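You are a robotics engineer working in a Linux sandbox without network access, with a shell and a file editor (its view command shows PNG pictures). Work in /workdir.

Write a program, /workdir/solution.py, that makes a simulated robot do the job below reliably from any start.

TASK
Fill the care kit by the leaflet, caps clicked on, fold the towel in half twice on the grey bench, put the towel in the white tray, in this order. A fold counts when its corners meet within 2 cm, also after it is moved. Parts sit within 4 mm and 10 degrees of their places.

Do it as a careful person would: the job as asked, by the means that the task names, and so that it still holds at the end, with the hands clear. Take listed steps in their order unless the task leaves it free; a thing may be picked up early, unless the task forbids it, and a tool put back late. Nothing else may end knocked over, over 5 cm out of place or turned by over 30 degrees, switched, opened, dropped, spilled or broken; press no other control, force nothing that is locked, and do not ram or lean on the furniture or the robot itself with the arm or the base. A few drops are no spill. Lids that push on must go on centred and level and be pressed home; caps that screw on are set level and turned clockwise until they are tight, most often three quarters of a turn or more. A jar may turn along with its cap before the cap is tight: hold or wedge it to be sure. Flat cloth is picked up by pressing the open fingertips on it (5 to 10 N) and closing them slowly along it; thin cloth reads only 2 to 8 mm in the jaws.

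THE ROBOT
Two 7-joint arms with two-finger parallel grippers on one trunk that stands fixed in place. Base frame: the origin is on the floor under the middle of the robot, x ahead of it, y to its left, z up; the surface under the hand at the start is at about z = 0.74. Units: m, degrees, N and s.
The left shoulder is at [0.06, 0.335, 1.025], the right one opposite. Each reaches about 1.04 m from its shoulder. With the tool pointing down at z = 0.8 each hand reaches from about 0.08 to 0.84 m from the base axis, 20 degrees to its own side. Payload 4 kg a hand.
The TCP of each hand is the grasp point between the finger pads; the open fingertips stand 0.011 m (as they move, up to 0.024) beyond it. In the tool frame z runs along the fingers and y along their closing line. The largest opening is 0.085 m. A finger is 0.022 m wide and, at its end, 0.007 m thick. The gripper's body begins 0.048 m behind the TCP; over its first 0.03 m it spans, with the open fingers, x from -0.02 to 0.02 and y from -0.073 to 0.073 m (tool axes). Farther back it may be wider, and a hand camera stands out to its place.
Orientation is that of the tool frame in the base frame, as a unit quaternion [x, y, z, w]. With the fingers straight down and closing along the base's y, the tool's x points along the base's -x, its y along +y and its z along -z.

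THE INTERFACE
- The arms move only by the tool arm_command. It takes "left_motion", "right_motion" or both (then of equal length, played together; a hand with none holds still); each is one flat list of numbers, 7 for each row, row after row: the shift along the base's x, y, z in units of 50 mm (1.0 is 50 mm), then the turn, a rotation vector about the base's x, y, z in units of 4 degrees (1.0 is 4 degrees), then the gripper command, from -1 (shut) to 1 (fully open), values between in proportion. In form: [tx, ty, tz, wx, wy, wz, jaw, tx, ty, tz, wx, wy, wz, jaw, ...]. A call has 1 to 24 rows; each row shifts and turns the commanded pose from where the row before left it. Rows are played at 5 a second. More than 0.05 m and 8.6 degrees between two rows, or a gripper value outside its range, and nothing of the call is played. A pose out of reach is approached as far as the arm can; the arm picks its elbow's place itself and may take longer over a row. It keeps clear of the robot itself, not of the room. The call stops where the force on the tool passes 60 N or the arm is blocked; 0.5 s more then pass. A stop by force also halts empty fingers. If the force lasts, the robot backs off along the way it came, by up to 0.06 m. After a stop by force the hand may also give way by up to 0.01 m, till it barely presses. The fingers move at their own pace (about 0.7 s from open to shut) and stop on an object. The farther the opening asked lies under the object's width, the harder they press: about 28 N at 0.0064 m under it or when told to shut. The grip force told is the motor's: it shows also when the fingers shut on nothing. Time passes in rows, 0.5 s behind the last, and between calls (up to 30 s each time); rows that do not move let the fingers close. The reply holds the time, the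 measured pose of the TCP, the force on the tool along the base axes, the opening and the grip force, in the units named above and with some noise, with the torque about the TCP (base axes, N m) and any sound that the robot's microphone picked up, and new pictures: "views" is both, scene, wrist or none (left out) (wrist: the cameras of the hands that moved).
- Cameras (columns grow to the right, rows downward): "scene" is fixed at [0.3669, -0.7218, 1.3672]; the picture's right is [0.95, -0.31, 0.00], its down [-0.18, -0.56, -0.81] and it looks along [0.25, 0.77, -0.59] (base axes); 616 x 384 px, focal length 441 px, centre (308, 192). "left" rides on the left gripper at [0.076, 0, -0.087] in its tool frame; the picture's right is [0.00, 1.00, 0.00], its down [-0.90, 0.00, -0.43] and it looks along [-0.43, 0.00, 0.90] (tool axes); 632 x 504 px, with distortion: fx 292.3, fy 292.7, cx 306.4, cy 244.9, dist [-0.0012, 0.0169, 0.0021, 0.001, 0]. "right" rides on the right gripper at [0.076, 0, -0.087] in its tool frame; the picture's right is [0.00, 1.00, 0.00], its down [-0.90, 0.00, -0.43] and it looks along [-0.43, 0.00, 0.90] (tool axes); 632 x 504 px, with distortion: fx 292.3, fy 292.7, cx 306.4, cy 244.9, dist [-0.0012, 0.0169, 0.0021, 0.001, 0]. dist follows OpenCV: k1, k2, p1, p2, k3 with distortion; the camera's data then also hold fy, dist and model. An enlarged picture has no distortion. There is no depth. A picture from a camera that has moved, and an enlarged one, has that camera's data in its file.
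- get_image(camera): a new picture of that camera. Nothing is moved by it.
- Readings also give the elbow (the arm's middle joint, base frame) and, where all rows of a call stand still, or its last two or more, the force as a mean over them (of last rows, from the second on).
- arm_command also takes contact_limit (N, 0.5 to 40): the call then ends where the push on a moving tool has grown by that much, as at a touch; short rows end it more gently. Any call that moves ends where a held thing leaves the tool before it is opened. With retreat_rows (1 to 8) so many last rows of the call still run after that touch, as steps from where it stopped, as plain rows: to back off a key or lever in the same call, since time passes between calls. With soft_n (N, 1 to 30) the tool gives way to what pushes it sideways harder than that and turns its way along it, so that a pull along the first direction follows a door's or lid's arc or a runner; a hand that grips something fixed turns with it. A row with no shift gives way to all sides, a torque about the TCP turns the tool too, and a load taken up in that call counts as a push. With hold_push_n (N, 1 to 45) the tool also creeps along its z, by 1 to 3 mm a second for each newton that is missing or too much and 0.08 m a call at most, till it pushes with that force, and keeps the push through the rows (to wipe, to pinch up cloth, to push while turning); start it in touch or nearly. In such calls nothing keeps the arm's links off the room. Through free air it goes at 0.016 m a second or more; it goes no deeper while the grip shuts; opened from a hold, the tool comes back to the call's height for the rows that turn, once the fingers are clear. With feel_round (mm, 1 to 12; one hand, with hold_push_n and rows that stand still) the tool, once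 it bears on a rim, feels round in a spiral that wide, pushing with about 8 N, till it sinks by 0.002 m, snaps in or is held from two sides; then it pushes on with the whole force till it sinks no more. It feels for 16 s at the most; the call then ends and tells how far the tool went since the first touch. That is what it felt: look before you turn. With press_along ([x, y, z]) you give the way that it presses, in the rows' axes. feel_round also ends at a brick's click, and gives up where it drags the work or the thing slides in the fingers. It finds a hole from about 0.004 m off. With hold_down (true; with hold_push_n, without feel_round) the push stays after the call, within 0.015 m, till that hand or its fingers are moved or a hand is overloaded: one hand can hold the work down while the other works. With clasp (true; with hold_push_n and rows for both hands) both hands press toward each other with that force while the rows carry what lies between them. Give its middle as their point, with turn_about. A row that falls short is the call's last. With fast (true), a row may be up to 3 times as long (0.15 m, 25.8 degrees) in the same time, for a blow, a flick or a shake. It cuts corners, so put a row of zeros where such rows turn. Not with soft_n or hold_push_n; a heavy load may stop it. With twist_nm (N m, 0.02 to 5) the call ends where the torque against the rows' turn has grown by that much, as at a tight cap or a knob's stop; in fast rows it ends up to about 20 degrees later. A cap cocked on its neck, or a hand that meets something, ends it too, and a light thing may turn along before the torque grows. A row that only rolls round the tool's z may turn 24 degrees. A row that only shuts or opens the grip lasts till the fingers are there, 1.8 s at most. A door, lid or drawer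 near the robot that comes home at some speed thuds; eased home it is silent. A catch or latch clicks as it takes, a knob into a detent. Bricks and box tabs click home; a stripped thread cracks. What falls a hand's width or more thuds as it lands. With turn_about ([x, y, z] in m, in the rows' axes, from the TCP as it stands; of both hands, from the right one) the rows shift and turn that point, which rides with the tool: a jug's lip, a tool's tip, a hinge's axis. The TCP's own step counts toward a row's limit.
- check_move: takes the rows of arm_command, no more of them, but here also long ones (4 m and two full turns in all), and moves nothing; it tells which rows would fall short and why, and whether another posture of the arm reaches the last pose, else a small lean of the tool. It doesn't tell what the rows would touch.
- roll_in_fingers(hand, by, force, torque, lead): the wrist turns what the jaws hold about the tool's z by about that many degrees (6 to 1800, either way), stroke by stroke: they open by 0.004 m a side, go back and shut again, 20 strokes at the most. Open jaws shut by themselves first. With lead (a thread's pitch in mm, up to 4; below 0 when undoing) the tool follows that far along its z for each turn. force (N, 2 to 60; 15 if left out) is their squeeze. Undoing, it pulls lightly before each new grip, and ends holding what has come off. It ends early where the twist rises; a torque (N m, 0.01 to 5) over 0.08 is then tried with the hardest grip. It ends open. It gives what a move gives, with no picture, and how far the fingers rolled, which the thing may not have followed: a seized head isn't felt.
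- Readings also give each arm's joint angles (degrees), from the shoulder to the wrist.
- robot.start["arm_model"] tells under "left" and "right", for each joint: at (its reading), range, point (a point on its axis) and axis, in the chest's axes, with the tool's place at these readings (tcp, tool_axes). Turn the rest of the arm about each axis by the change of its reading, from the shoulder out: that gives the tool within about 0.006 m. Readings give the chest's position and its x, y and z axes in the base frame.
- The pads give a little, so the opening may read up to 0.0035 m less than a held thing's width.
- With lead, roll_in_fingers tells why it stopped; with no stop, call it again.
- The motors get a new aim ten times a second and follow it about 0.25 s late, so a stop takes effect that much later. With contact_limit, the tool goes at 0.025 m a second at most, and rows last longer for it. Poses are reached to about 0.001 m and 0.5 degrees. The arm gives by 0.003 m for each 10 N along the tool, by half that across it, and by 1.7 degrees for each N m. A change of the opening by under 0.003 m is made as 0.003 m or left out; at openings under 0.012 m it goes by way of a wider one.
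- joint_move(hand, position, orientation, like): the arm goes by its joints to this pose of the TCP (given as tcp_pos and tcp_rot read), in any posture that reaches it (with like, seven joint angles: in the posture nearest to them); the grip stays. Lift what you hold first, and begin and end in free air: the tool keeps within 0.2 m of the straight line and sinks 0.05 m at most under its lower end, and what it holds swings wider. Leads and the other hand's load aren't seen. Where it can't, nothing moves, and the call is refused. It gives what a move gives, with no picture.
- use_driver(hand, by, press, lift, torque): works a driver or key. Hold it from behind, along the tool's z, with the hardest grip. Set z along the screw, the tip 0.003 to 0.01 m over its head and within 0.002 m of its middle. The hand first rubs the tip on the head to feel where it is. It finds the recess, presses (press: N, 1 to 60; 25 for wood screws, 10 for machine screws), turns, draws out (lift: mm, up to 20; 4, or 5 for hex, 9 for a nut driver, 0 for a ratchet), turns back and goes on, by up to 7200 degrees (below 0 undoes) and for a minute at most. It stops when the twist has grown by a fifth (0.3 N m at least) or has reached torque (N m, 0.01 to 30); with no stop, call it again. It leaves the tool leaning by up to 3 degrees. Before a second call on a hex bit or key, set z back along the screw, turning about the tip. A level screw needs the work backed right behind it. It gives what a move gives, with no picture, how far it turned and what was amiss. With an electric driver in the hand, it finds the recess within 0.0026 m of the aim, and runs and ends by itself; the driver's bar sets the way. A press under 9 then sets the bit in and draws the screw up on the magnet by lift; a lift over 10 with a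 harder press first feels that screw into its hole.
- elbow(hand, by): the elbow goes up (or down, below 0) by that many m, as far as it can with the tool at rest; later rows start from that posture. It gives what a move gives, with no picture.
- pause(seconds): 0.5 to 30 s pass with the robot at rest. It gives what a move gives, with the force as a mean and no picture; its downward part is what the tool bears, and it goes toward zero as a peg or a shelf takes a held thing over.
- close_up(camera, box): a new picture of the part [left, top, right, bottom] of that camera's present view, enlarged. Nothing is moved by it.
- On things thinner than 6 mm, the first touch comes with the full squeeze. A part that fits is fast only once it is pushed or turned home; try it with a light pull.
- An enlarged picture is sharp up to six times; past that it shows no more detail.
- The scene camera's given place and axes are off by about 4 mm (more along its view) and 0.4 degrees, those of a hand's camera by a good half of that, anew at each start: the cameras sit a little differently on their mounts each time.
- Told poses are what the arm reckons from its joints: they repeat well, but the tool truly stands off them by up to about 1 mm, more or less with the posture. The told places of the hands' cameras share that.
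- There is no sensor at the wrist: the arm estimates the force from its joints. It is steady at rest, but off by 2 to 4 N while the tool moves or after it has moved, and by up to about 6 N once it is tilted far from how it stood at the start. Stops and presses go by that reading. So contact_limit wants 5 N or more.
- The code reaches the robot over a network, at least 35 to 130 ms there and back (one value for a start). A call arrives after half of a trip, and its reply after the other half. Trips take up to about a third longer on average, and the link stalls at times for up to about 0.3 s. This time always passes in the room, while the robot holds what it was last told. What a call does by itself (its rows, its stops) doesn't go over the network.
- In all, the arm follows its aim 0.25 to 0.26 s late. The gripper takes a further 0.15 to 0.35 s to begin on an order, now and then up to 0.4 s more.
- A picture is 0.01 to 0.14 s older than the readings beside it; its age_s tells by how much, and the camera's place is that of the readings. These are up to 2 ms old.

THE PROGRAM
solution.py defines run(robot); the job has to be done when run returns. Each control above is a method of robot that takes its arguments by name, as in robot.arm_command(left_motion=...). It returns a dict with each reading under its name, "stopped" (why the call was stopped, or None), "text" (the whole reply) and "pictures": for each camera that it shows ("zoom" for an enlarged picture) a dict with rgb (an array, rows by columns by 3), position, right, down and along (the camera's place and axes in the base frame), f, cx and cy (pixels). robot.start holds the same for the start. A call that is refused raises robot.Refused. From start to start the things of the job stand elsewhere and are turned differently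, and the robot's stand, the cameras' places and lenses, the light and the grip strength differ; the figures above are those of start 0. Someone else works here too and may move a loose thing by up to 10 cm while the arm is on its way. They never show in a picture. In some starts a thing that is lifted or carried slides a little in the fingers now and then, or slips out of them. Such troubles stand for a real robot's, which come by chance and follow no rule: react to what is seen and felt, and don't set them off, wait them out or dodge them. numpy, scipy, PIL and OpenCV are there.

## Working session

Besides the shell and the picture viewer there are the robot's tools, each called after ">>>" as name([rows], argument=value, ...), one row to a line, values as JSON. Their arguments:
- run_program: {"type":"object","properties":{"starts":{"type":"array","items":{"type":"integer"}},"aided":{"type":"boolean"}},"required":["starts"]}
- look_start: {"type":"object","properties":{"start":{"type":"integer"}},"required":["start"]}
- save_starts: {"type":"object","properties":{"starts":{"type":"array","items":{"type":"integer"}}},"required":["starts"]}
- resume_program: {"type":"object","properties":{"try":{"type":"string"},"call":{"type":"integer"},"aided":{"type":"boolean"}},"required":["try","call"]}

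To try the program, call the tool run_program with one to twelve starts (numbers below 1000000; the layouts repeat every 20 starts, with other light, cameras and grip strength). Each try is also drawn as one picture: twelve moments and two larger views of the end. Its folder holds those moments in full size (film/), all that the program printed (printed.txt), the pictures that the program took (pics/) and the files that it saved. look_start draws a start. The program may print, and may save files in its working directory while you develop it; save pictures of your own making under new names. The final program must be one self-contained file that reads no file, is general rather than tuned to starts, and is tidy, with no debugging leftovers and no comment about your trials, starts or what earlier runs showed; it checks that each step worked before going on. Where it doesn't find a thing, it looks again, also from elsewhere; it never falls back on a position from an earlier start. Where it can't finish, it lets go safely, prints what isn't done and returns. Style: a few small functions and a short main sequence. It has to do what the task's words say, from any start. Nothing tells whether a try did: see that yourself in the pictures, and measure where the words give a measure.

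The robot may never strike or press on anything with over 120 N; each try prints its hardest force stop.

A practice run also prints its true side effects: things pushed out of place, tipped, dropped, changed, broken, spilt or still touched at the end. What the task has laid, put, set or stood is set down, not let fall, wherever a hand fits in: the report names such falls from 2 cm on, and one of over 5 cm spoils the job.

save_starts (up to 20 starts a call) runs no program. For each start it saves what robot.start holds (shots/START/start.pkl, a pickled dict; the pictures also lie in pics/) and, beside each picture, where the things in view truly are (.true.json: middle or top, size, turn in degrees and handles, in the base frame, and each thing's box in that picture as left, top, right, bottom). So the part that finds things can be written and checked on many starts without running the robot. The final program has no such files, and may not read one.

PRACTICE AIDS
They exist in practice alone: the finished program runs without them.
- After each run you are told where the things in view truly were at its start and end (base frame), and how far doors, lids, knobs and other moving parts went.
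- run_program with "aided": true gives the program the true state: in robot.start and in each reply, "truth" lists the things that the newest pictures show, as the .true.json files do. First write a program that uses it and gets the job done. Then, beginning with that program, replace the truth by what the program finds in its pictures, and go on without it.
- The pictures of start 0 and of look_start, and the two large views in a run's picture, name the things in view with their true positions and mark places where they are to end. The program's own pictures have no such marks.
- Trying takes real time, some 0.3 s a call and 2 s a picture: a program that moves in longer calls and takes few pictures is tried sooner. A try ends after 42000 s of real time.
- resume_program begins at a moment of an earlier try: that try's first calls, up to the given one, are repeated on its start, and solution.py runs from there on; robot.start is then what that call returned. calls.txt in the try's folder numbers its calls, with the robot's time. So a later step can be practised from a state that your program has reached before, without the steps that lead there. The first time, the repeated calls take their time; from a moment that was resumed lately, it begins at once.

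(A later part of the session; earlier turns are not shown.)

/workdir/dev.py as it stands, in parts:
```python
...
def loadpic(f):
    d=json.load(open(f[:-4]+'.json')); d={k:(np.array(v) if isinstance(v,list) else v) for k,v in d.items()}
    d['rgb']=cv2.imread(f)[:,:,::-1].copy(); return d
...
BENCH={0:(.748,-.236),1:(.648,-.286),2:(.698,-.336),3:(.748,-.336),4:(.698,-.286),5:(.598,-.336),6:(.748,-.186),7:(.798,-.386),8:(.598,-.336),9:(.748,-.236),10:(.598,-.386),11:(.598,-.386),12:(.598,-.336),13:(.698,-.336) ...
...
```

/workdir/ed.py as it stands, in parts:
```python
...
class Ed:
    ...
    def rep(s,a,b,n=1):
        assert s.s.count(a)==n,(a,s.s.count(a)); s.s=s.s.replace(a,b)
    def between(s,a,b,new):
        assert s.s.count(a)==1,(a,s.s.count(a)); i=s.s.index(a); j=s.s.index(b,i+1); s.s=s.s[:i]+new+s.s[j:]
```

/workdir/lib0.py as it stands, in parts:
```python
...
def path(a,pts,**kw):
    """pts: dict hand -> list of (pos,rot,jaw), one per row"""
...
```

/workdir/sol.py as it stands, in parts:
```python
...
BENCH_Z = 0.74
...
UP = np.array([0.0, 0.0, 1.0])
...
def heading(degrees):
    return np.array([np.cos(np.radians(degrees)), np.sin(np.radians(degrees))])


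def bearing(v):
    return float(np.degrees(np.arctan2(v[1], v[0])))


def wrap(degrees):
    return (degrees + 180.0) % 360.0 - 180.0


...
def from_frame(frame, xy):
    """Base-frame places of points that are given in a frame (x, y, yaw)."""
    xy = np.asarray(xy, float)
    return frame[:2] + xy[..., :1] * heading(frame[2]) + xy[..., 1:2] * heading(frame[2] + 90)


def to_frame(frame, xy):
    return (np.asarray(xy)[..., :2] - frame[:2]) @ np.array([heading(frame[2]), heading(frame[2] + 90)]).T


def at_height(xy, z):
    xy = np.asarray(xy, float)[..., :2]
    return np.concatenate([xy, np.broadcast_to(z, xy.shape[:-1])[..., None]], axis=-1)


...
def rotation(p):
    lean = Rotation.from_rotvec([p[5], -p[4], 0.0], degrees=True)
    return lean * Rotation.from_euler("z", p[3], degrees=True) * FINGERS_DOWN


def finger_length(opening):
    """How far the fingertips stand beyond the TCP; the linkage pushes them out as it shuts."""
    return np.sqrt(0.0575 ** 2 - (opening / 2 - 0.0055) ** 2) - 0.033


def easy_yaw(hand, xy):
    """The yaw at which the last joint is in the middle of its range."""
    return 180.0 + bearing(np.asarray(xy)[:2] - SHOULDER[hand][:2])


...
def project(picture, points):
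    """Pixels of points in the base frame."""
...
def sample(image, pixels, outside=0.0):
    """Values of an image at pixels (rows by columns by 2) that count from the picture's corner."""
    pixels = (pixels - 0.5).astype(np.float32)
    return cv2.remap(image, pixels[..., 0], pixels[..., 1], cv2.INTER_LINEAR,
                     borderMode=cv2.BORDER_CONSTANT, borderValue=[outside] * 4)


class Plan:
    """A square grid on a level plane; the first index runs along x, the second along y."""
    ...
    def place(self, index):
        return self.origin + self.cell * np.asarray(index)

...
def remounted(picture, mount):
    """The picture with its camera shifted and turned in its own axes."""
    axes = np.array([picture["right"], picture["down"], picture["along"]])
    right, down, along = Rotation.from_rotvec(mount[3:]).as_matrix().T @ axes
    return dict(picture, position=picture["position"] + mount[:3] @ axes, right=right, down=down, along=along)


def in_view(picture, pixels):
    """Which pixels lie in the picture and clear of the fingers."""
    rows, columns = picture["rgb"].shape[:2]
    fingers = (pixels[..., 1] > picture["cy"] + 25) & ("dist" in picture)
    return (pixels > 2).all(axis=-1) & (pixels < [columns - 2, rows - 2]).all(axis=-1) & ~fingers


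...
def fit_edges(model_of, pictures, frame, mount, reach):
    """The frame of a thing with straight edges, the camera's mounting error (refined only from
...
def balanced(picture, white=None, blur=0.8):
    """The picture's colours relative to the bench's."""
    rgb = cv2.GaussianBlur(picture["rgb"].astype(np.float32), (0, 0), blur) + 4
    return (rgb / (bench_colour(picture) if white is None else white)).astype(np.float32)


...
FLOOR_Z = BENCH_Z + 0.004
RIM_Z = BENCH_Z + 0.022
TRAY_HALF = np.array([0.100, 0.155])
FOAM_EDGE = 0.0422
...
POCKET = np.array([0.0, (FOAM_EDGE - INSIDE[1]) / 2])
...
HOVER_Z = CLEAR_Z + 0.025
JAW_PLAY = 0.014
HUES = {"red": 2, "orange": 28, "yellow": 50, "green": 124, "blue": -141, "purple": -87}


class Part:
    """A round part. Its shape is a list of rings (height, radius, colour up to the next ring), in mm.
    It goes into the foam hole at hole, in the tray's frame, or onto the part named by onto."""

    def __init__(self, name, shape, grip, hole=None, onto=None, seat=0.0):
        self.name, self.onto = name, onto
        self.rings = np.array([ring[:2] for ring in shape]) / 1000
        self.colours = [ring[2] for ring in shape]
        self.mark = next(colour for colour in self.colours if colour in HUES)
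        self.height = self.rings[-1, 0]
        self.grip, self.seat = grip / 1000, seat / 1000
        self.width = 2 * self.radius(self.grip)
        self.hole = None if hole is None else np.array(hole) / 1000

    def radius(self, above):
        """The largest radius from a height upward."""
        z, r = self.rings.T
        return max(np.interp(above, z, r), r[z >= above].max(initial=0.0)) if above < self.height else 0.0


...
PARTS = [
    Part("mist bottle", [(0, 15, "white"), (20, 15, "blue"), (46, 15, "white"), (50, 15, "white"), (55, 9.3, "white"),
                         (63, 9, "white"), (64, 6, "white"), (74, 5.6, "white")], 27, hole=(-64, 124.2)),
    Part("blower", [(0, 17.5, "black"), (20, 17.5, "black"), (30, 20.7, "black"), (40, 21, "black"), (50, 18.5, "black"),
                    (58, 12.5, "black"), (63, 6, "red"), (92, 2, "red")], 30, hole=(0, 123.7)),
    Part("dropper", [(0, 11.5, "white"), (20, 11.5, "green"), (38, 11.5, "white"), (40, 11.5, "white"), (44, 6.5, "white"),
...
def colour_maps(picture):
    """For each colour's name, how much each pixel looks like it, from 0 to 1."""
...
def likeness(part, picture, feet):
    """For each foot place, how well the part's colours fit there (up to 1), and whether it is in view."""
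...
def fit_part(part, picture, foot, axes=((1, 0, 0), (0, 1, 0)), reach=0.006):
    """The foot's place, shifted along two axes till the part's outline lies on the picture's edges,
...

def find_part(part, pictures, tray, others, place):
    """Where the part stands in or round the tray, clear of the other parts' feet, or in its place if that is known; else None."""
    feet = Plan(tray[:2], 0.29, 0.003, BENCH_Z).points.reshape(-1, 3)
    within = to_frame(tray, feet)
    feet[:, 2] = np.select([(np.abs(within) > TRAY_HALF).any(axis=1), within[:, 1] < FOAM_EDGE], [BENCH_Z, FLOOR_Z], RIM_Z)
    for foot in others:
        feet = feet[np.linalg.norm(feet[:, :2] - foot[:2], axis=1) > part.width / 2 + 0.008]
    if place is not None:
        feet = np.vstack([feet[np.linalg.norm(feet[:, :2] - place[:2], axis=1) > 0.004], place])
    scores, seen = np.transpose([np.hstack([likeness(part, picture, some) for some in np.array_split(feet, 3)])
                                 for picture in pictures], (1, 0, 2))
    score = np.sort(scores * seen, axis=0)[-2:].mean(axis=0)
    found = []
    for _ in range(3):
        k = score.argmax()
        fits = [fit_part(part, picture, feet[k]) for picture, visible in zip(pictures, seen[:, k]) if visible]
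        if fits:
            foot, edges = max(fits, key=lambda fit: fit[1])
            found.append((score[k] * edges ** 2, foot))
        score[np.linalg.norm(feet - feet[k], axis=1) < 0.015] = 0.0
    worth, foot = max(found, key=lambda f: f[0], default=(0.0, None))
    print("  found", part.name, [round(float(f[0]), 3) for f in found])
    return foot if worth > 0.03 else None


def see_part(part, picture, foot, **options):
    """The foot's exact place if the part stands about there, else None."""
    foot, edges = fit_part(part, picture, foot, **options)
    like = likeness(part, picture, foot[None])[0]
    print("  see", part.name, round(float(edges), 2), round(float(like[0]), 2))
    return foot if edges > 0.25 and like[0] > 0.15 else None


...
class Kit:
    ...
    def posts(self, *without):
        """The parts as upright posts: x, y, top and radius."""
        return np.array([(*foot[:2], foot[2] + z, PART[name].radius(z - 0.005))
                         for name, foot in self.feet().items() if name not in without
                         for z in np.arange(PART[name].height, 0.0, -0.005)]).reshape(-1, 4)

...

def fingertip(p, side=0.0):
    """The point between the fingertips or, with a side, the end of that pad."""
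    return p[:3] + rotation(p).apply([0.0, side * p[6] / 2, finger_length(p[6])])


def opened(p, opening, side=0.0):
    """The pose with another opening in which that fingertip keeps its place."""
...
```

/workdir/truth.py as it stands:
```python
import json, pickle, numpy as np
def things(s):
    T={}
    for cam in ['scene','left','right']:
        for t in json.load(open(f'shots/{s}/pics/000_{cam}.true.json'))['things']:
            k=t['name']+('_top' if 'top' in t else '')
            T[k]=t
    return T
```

```bash
cd /workdir && for d in runs/070_start329 runs/061_start267 runs/061_start276 runs/060_start244; do echo $d; ls $d/pics/*_right.png | tail -6 | xargs -n1 basename | tr '\n' ' '; grep -h MOVED $d/log.txt | cut -c1-160 | head; ls $d | tr '\n' ' '; echo; done; python3 - <<'E'
import sys; sys.path.insert(0,'.')
from truth import things
import dev, numpy as np
from sol import *
for n in range(20):
    T=things(n); tr=T['white tray']
    for yaw in (tr['yaw'],tr['yaw']+180):
        f=np.r_[tr['centre'][:2],yaw]
        if to_frame(f,T['blue mist cap']['centre'])[1]<0: F=f
    bx,by=dev.BENCH[n]
    print(n,'tray',F.round(2).tolist(),'pocket',from_frame(F,POCKET).round(2).tolist(),'foam toward',round(wrap(F[2]+90)),'front',round(bx-0.396,2),{k[:7]:np.round(v['centre'][:2],2).tolist() for k,v in T.items() if 'centre' in v and any(w in k for w in('leaf','towel','shirt'))})
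E
```

```text
runs/070_start329
095_right.png 096_right.png 097_right.png 098_right.png 100_right.png 101_right.png   MOVED purple lens brush [0.552, -0.19, 0.757] [0.552, -0.153, 0.754] 87.0 -86.0 90 t 112.5 tcp [0.5378, -0.2505, 0.8173]
calls.txt film film.png joints.jsonl log.txt pics printed.txt solution.py 
runs/061_start267
079_right.png 080_right.png 081_right.png 082_right.png 084_right.png 085_right.png   MOVED yellow swab tube [0.626, -0.417, 0.775] [0.634, -0.408, 0.777] 75.0 77.0 21 t 62.4 tcp [0.5625, -0.4358, 0.8245]
  MOVED black dust blower [0.594, -0.413, 0.786] [0.621, -0.393, 0.766] 73.0 179.0 84 t 63.4 tcp [0.5622, -0.4357, 0.8247]
  MOVED yellow swab tube [0.634, -0.408, 0.777] [0.67, -0.385, 0.757] 77.0 149.0 90 t 63.4 tcp [0.5622, -0.4357, 0.8247]
calls.txt film film.png joints.jsonl log.txt pics printed.txt solution.py 
runs/061_start276
094_right.png 095_right.png 096_right.png 097_right.png 099_right.png 100_right.png   MOVED purple lens brush [0.521, -0.308, 0.772] [0.53, -0.271, 0.754] -130.0 106.0 90 t 114.4 tcp [0.5312, -0.3191, 0.8176]
  MOVED purple lens brush [0.53, -0.271, 0.754] [0.528, -0.261, 0.754] 106.0 106.0 90 t 115.8 tcp [0.5313, -0.3192, 0.8778]
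calls.txt film film.png joints.jsonl log.txt pics printed.txt solution.py 
runs/060_start244
165_right.png 166_right.png 168_right.png 169_right.png 170_right.png 171_right.png   MOVED orange grease lid [0.42, -0.425, 0.761] [0.435, -0.419, 0.749] -66.0 -73.0 180 t 184.5 tcp [0.4113, -0.4332, 0.8769]
calls.txt film film.png joints.jsonl log.txt pics printed.txt solution.py 
0 tray [0.57, -0.22, 165.0] pocket [0.59, -0.17] foam toward -105 front 0.35 {'towel': [0.6, 0.15], 'care ki': [0.87, -0.12]}
1 tray [0.54, -0.37, 1.0] pocket [0.54, -0.43] foam toward 91 front 0.25 {'towel': [0.49, 0.06], 'care ki': [0.77, -0.2]}
2 tray [0.56, -0.32, 172.0] pocket [0.56, -0.27] foam toward -98 front 0.3 {'towel': [0.53, 0.06], 'care ki': [0.82, -0.24]}
3 tray [0.53, -0.42, -14.0] pocket [0.52, -0.47] foam toward 76 front 0.35 {'towel': [0.61, 0.06], 'teal t-': [0.76, -0.86]}
4 tray [0.47, -0.33, -21.0] pocket [0.45, -0.38] foam toward 69 front 0.3 {'towel': [0.5, 0.06]}
5 tray [0.42, -0.4, 83.0] pocket [0.47, -0.41] foam toward 173 front 0.2 {'towel': [0.48, 0.03], 'care ki': [0.72, -0.22]}
6 tray [0.56, -0.22, -14.0] pocket [0.55, -0.27] foam toward 76 front 0.35 {'towel': [0.51, 0.22]}
7 tray [0.63, -0.42, 75.0] pocket [0.68, -0.44] foam toward 165 front 0.4 {'towel': [0.55, 0.02]}
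8 tray [0.35, -0.43, -10.0] pocket [0.34, -0.48] foam toward 80 front 0.2 {'towel': [0.4, 0.02], 'care ki': [0.72, -0.21]}
9 tray [0.53, -0.18, -176.0] pocket [0.53, -0.13] foam toward -86 front 0.35 {'towel': [0.57, 0.15], 'care ki': [0.87, -0.1]}
10 tray [0.36, -0.48, 17.0] pocket [0.38, -0.53] foam toward 107 front 0.2 {'towel': [0.4, -0.04], 'teal t-': [0.61, -0.91], 'care ki': [0.72, -0.25]}
11 tray [0.42, -0.38, 165.0] pocket [0.43, -0.33] foam toward -105 front 0.2 {'towel': [0.37, 0.02], 'care ki': [0.73, -0.32], 'teal t-': [0.61, -0.91]}
12 tray [0.42, -0.35, -99.0] pocket [0.36, -0.34] foam toward -9 front 0.2 {'towel': [0.46, 0.11], 'care ki': [0.72, -0.21]}
13 tray [0.5, -0.4, -90.0] pocket [0.45, -0.4] foam toward 0 front 0.3 {'towel': [0.53, 0.02]}
14 tray [0.52, -0.29, 178.0] pocket [0.52, -0.23] foam toward -92 front 0.3 {'towel': [0.5, 0.07]}
15 tray [0.51, -0.34, -175.0] pocket [0.51, -0.29] foam toward -85 front 0.25 {'towel': [0.48, 0.06], 'care ki': [0.77, -0.24]}
16 tray [0.54, -0.29, -148.0] pocket [0.51, -0.24] foam toward -58 front 0.35 {'towel': [0.64, 0.04]}
17 tray [0.55, -0.32, 31.0] pocket [0.58, -0.37] foam toward 121 front 0.35 {'towel': [0.6, 0.14]}
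18 tray [0.53, -0.25, -8.0] pocket [0.52, -0.31] foam toward 82 front 0.25 {'towel': [0.44, 0.2], 'care ki': [0.77, -0.06], 'teal t-': [0.66, -0.71]}
19 tray [0.49, -0.37, -21.0] pocket [0.47, -0.42] foam toward 69 front 0.25 {'towel': [0.47, 0.15], 'teal t-': [0.66, -0.81]}
```

```bash
cd /workdir
python3 - <<'E'
import cv2,glob,numpy as np
rows=[]
for d in ['070_start329','061_start267','060_start244']:
    fs=sorted(glob.glob(f'runs/{d}/pics/*_right.png'))[-6:]
    ims=[cv2.imread(f)[:330] for f in (fs[1],fs[3])]
    rows.append(np.hstack(ims))
cv2.imwrite('viz/a.png',np.vstack(rows))
E
```

```text
(no output)
```

View /workdir/viz/a.png

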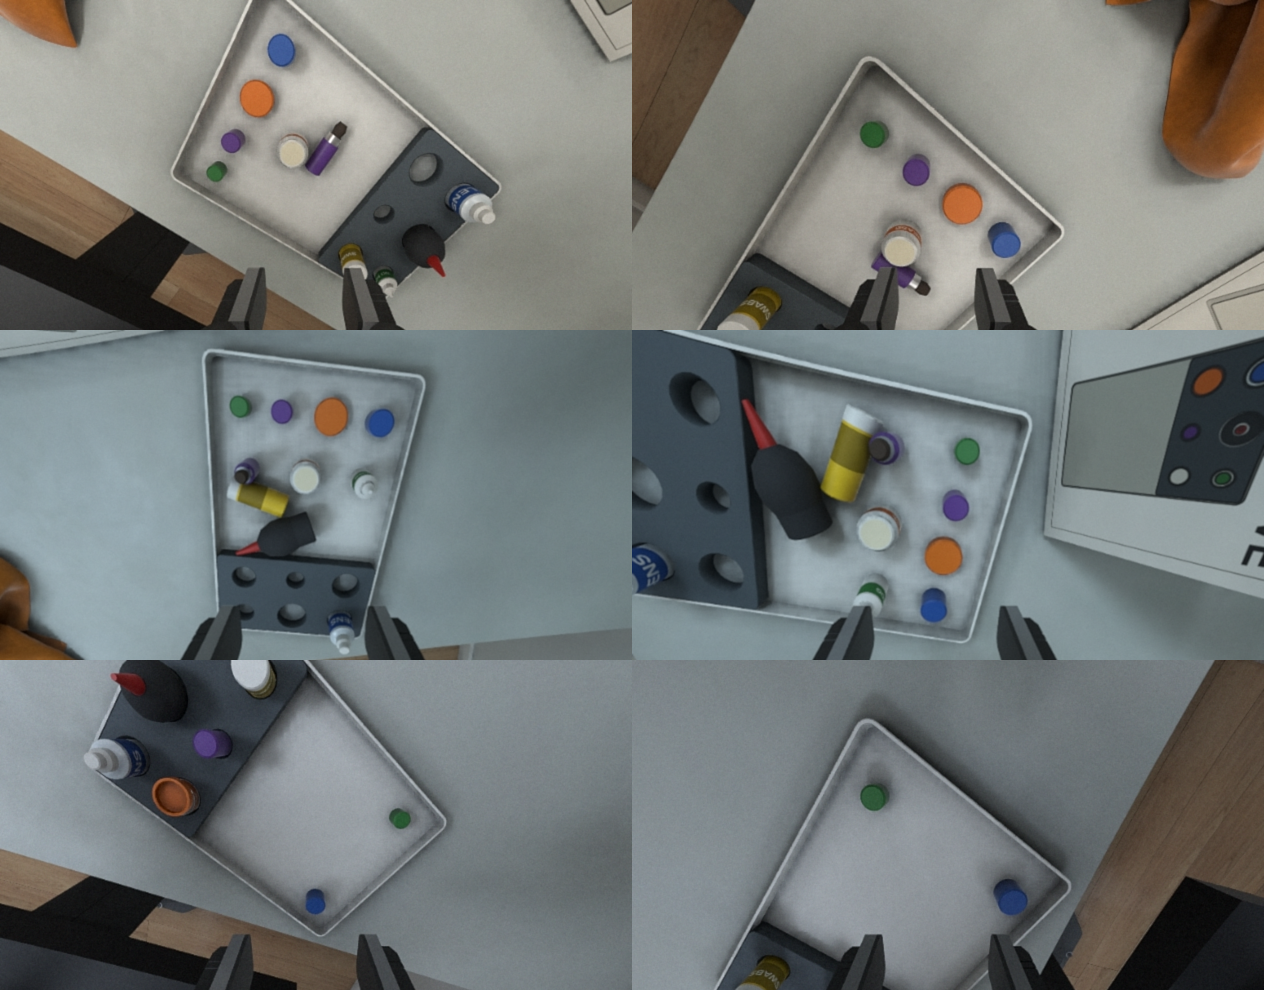

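```bash
cd /workdir && cp -r src src_pre_fallen && cat > /tmp/e2.py <<'E'
import sys; sys.path.insert(0,'/workdir')
from ed import Ed
with Ed('/workdir/src/c_towel.py') as e:
    e.rep('''def fingertip(p, side=0.0):
    """The point between the fingertips or, with a side, the end of that pad."""
    return p[:3] + rotation(p).apply([0.0, side * p[6] / 2, finger_length(p[6])])


''','')
with Ed('/workdir/src/a_base.py') as e:
    e.rep('''def easy_yaw(hand, xy):''','''def fingertip(p, side=0.0):
    """The point between the fingertips or, with a side, the end of that pad."""
    return p[:3] + rotation(p).apply([0.0, side * p[6] / 2, finger_length(p[6])])


def easy_yaw(hand, xy):''')
with Ed('/workdir/src/b_kit.py') as e:
    e.rep('''JAW_PLAY = 0.014
''','''JAW_PLAY = 0.014
QUARTER_TURN = (28.0, -62.0)
''')
    e.rep('''    It goes into the foam hole at hole, in the tray's frame, or onto the part named by onto."""''',
          '''    It goes into the foam hole at hole, in the tray's frame, or onto the part named by onto.
    Standing, it is gripped down to the height grip; fallen, by the point of its axis that is middle from its foot."""''')
    e.rep('''        self.width = 2 * self.radius(self.grip)
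''','''        self.width, self.middle = 2 * self.radius(self.grip), max(0.4 * self.height, 0.0135)
''')
    e.between('def find_part(','def see_part(','''def free_ground(part, tray, posts):
    """Places for the part's foot on the bench, the tray's floor and its foam, clear of the posts."""
    feet = Plan(tray[:2], 0.29, 0.003, BENCH_Z).points.reshape(-1, 3)
    within = to_frame(tray, feet)
    feet[:, 2] = np.select([(np.abs(within) > TRAY_HALF).any(axis=1), within[:, 1] < FOAM_EDGE], [BENCH_Z, FLOOR_Z], RIM_Z)
    for xy in np.unique(posts[:, :2], axis=0):
        feet = feet[np.linalg.norm(feet[:, :2] - xy, axis=1) > part.width / 2 + 0.008]
    return feet


def scores_at(part, pictures, feet):
    """The part's likeness at each foot place in the two pictures that show it best, and which pictures show each place."""
    scores, seen = np.transpose([np.hstack([likeness(part, picture, some) for some in np.array_split(feet, len(feet) // 15000 + 1)])
                                 for picture in pictures], (1, 0, 2))
    return np.sort(scores * seen, axis=0)[-2:].mean(axis=0), seen.T > 0


def best_fit(part, pictures, feet, **options):
    """How surely the part is at one of the foot places, and its foot. Colours and outline both count."""
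    score, seen = scores_at(part, pictures, feet)
    found = [(0.0, feet[0])]
    for _ in range(3):
        k = score.argmax()
        fits = [fit_part(part, picture, feet[k], **options) for picture in itertools.compress(pictures, seen[k])]
        found += [(score[k] * edges ** 2, foot) for foot, edges in fits]
        score[np.linalg.norm(feet - feet[k], axis=1) < 0.015] = 0.0
    return max(found, key=lambda f: f[0])


def lying_axes(angle):
    """The turn that lays a standing part down with its top at a bearing."""
    return Rotation.from_euler("yz", [90, angle], degrees=True)


def in_axes(picture, turn):
    return dict(picture, **{key: turn.inv().apply(picture[key]) for key in ("position", "right", "down", "along")})


def find_lying(part, pictures, ground):
    """How surely the part lies on the ground somewhere, its middle and the way to its top."""
    places = ground + part.radius(0.0) * UP
    marked = sum(sample(picture["maps"][part.mark], project(picture, places.reshape(-1, 1, 3)[::2]))[:, 0] for picture in pictures)
    places = places[::2][marked >= min(1.0, marked.max())]
    band = np.mean([part.rings[k:k + 2, 0].mean() for k, colour in enumerate(part.colours) if colour == part.mark])
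    views = [(turn, [in_axes(picture, turn) for picture in pictures], turn.inv().apply(places) - band * UP)
             for turn in map(lying_axes, range(0, 360, 10))]
    found = []
    for turn, turned, feet in views:
        score, seen = scores_at(part, turned, feet)
        k = score.argmax()
        fits = [fit_part(part, picture, feet[k], axes=np.eye(3)[1:]) for picture in itertools.compress(turned, seen[k])]
        found += [(score[k] * edges ** 2, turn.apply(foot + part.middle * UP), turn.apply(UP)) for foot, edges in fits]
    return max(found, key=lambda f: f[0], default=(0.0, None, None))


def hollowness(part, picture, foot):
    """How unevenly the upper face of a cap is lit."""
    rings = [at_height(share * part.rings[-1, 1] * heading(np.arange(0, 360, 30)).T, part.height) for share in (0.2, 0.5, 0.8)]
    return np.log(sample(balanced(picture).sum(axis=2), project(picture, foot + rings), 1.0)).std()


''')
E
python3 /tmp/e2.py && ./build.sh && cat > t57.py <<'E'
"""standing / lying worths in the last survey of some runs"""
import sys,glob,time,numpy as np,dev
from sol import *
import sol; sol.print=lambda *a:None
def survey(d,k=0):
    fs=sorted(glob.glob(f'runs/{d}/pics/*_right.png'))
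    pics=[dev.loadpic(f) for f in (fs[-6:] if k<0 else fs[1:7])]
    g=next(t for t in map(find_tray,pics) if t is not None)
    tray,mount,share=fit_edges(tray_edges,pics,g,np.zeros(6),0.012)
    return tray,[remounted(p,mount) for p in pics]
if __name__=='__main__':
  for d in sys.argv[1:]:
    tray,pics=survey(d,-1); print(d)
    for part in PARTS:
        t=time.time(); ground=free_ground(part,tray,np.zeros((0,4)))
        w,foot=best_fit(part,pics,ground); t1=time.time()
        w2,mid,axis=find_lying(part,pics,ground)
        print(f'  {part.name:12s} stand {w:.3f}',(foot*1000).round(),f'lying {w2:.3f}',None if mid is None else ((mid*1000).round(),round(bearing(axis))),f'{t1-t:.1f}s {time.time()-t1:.1f}s',np.round([hollowness(part,p,foot) for p in pics if in_view(p,project(p,foot))],3) if part.onto else '')
E
python3 t57.py 070_start329 061_start267
```

```text
070_start329
  mist bottle  stand 0.093 [ 603. -291.  762.] lying 0.041 (array([591., -66., 759.]), 10) 2.7s 8.0s 
  blower       stand 0.106 [ 543. -294.  762.] lying 0.016 (array([ 538., -297.,  783.]), -70) 1.8s 5.4s 
  dropper      stand 0.098 [ 478. -306.  762.] lying 0.059 (array([463., -73., 756.]), -150) 1.5s 3.7s 
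  swab tube    stand 0.191 [ 476. -252.  762.] lying 0.045 (array([ 474., -244.,  775.]), -90) 1.1s 5.2s 
  brush        stand 0.007 [ 525. -150.  744.] lying 0.089 (array([ 547., -155.,  754.]), 10) 1.5s 4.6s 
  grease pot   stand 0.168 [ 529. -125.  744.] lying 0.062 (array([550., -84., 760.]), 110) 1.4s 5.2s 
  purple cap   stand 0.422 [498. -71. 744.] lying 0.152 (array([ 536., -154.,  754.]), 180) 0.8s 2.8s [0.041 0.017 0.022 0.025 0.305]
  orange lid   stand 0.454 [544. -68. 744.] lying 0.217 (array([549., -82., 760.]), -70) 0.8s 3.1s [0.013 0.014 0.011 0.015]
  green cap    stand 0.453 [458. -73. 744.] lying 0.346 (array([460., -77., 753.]), -60) 0.8s 1.7s [0.046 0.014 0.024 0.185]
  blue cap     stand 0.469 [591. -65. 744.] lying 0.291 (array([592., -67., 756.]), -90) 0.8s 3.2s [0.02  0.011 0.01  0.009 0.349]
061_start267
  mist bottle  stand 0.128 [ 499. -450.  762.] lying 0.042 (array([ 719., -515.,  759.]), 20) 2.6s 3.4s 
  blower       stand 0.012 [ 616. -400.  744.] lying 0.310 (array([ 623., -402.,  765.]), 100) 2.0s 12.0s 
  dropper      stand 0.220 [ 669. -498.  744.] lying 0.066 (array([ 758., -392.,  755.]), 130) 1.6s 4.2s 
  swab tube    stand 0.183 [ 736. -469.  744.] lying 0.280 (array([ 668., -391.,  757.]), 60) 1.1s 6.4s 
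  brush        stand 0.082 [ 699. -381.  744.] lying 0.015 (array([ 700., -381.,  754.]), 60) 1.4s 3.9s 
  grease pot   stand 0.193 [ 735. -471.  744.] lying 0.081 (array([ 734., -477.,  760.]), 110) 1.4s 4.3s 
  purple cap   stand 0.449 [ 746. -426.  744.] lying 0.362 (array([ 747., -427.,  754.]), 150) 0.8s 2.2s [0.016 0.01  0.014 0.018 0.008]
  orange lid   stand 0.483 [ 734. -472.  744.] lying 0.287 (array([ 727., -460.,  760.]), 120) 0.8s 2.9s [0.007 0.01  0.005 0.011 0.009]
  green cap    stand 0.474 [ 756. -388.  744.] lying 0.325 (array([ 753., -390.,  753.]), -140) 0.8s 1.9s [0.036 0.017 0.013 0.015 0.032]
  blue cap     stand 0.444 [ 722. -518.  744.] lying 0.340 (array([ 721., -515.,  756.]), 110) 0.8s 1.4s [0.01  0.009 0.017 0.008]
```

```bash
cd /workdir && grep -h found runs/070_start329/log.txt | tail -8; grep -h found runs/061_start267/log.txt | tail -10; ls runs/070_start329/pics | tail -20 | tr '\n' ' '; cat runs/070_start329/pics/101_right.json | head -c 600; python3 - <<'E'
import sys; sys.path.insert(0,'/workdir')
from t57 import *
tray,pics=survey('070_start329',-1)
part=PART['brush']
for a in range(-10,25,5):
    turn=lying_axes(a); mid=np.array([0.547,-0.155,0.754]); foot=turn.inv().apply(mid)-part.middle*UP
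    out=[]
    for p in pics:
        p['maps']=colour_maps(p); q=in_axes(p,turn); f,e=fit_part(part,q,foot,axes=np.eye(3)[1:]); out.append((round(float(e),2),round(float(likeness(part,q,f[None])[0][0]),2)))
    print(a,out)
E
```

```text
  found green cap [0.47, 0.248, 0.019]
  found blue cap [0.47, 0.264, 0.037]
  found orange lid [0.454, 0.025, 0.127]
  found brush [0.004, 0.003, 0.007]
  found grease pot [0.168, 0.002, 0.003]
  found purple cap [0.417, 0.049, 0.067]
  found green cap [0.453, 0.085, 0.029]
  found blue cap [0.469, 0.13, 0.022]
  found blue cap [0.445, 0.05, 0.06]
  found orange lid [0.482, 0.054, 0.052]
  found blower [0.003, 0.011, 0.002]
  found dropper [0.222, 0.056, 0.007]
  found swab tube [0.02, 0.022, 0.022]
  found brush [0.082, 0.001, 0.002]
  found grease pot [0.172, 0.015, 0.001]
  found purple cap [0.45, 0.019, 0.033]
  found green cap [0.476, 0.113, 0.013]
  found blue cap [0.442, 0.028, 0.092]
088_right.json 088_right.png 090_right.json 090_right.png 091_right.json 091_right.png 092_right.json 092_right.png 095_right.json 095_right.png 096_right.json 096_right.png 097_right.json 097_right.png 098_right.json 098_right.png 100_right.json 100_right.png 101_right.json 101_right.png {"position": [0.6005, -0.2328, 0.985], "right": [0.6154, -0.7882, -0.0012], "down": [-0.7114, -0.5562, 0.4296], "along": [-0.3394, -0.2635, -0.9031], "f": 292.3, "cx": 306.4, "cy": 244.9, "fy": 292.7, "dist": [-0.0012, 0.0169, 0.0021, 0.001, 0], "model": "radial", "age_s": 0.12}-10 [(0.22, 0.09), (0.22, 0.18), (0.22, 0.14), (0.15, 0.31), (0.14, 0.09), (0.19, 0.39)]
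-5 [(0.28, 0.52), (0.31, 0.33), (0.25, 0.14), (0.13, 0.04), (0.17, 0.21), (0.24, 0.51)]
0 [(0.38, 0.61), (0.42, 0.49), (0.31, 0.22), (0.18, 0.17), (0.23, 0.21), (0.31, 0.54)]
5 [(0.51, 0.63), (0.55, 0.56), (0.4, 0.32), (0.2, 0.22), (0.29, 0.26), (0.45, 0.65)]
10 [(0.44, 0.52), (0.37, 0.47), (0.29, 0.22), (0.15, 0.28), (0.26, 0.2), (0.39, 0.52)]
15 [(0.39, 0.43), (0.37, 0.31), (0.29, 0.15), (0.18, 0.21), (0.18, 0.13), (0.33, 0.42)]
20 [(0.34, 0.35), (0.28, 0.25), (0.21, 0.1), (0.15, 0.18), (0.16, 0.26), (0.27, 0.35)]
```

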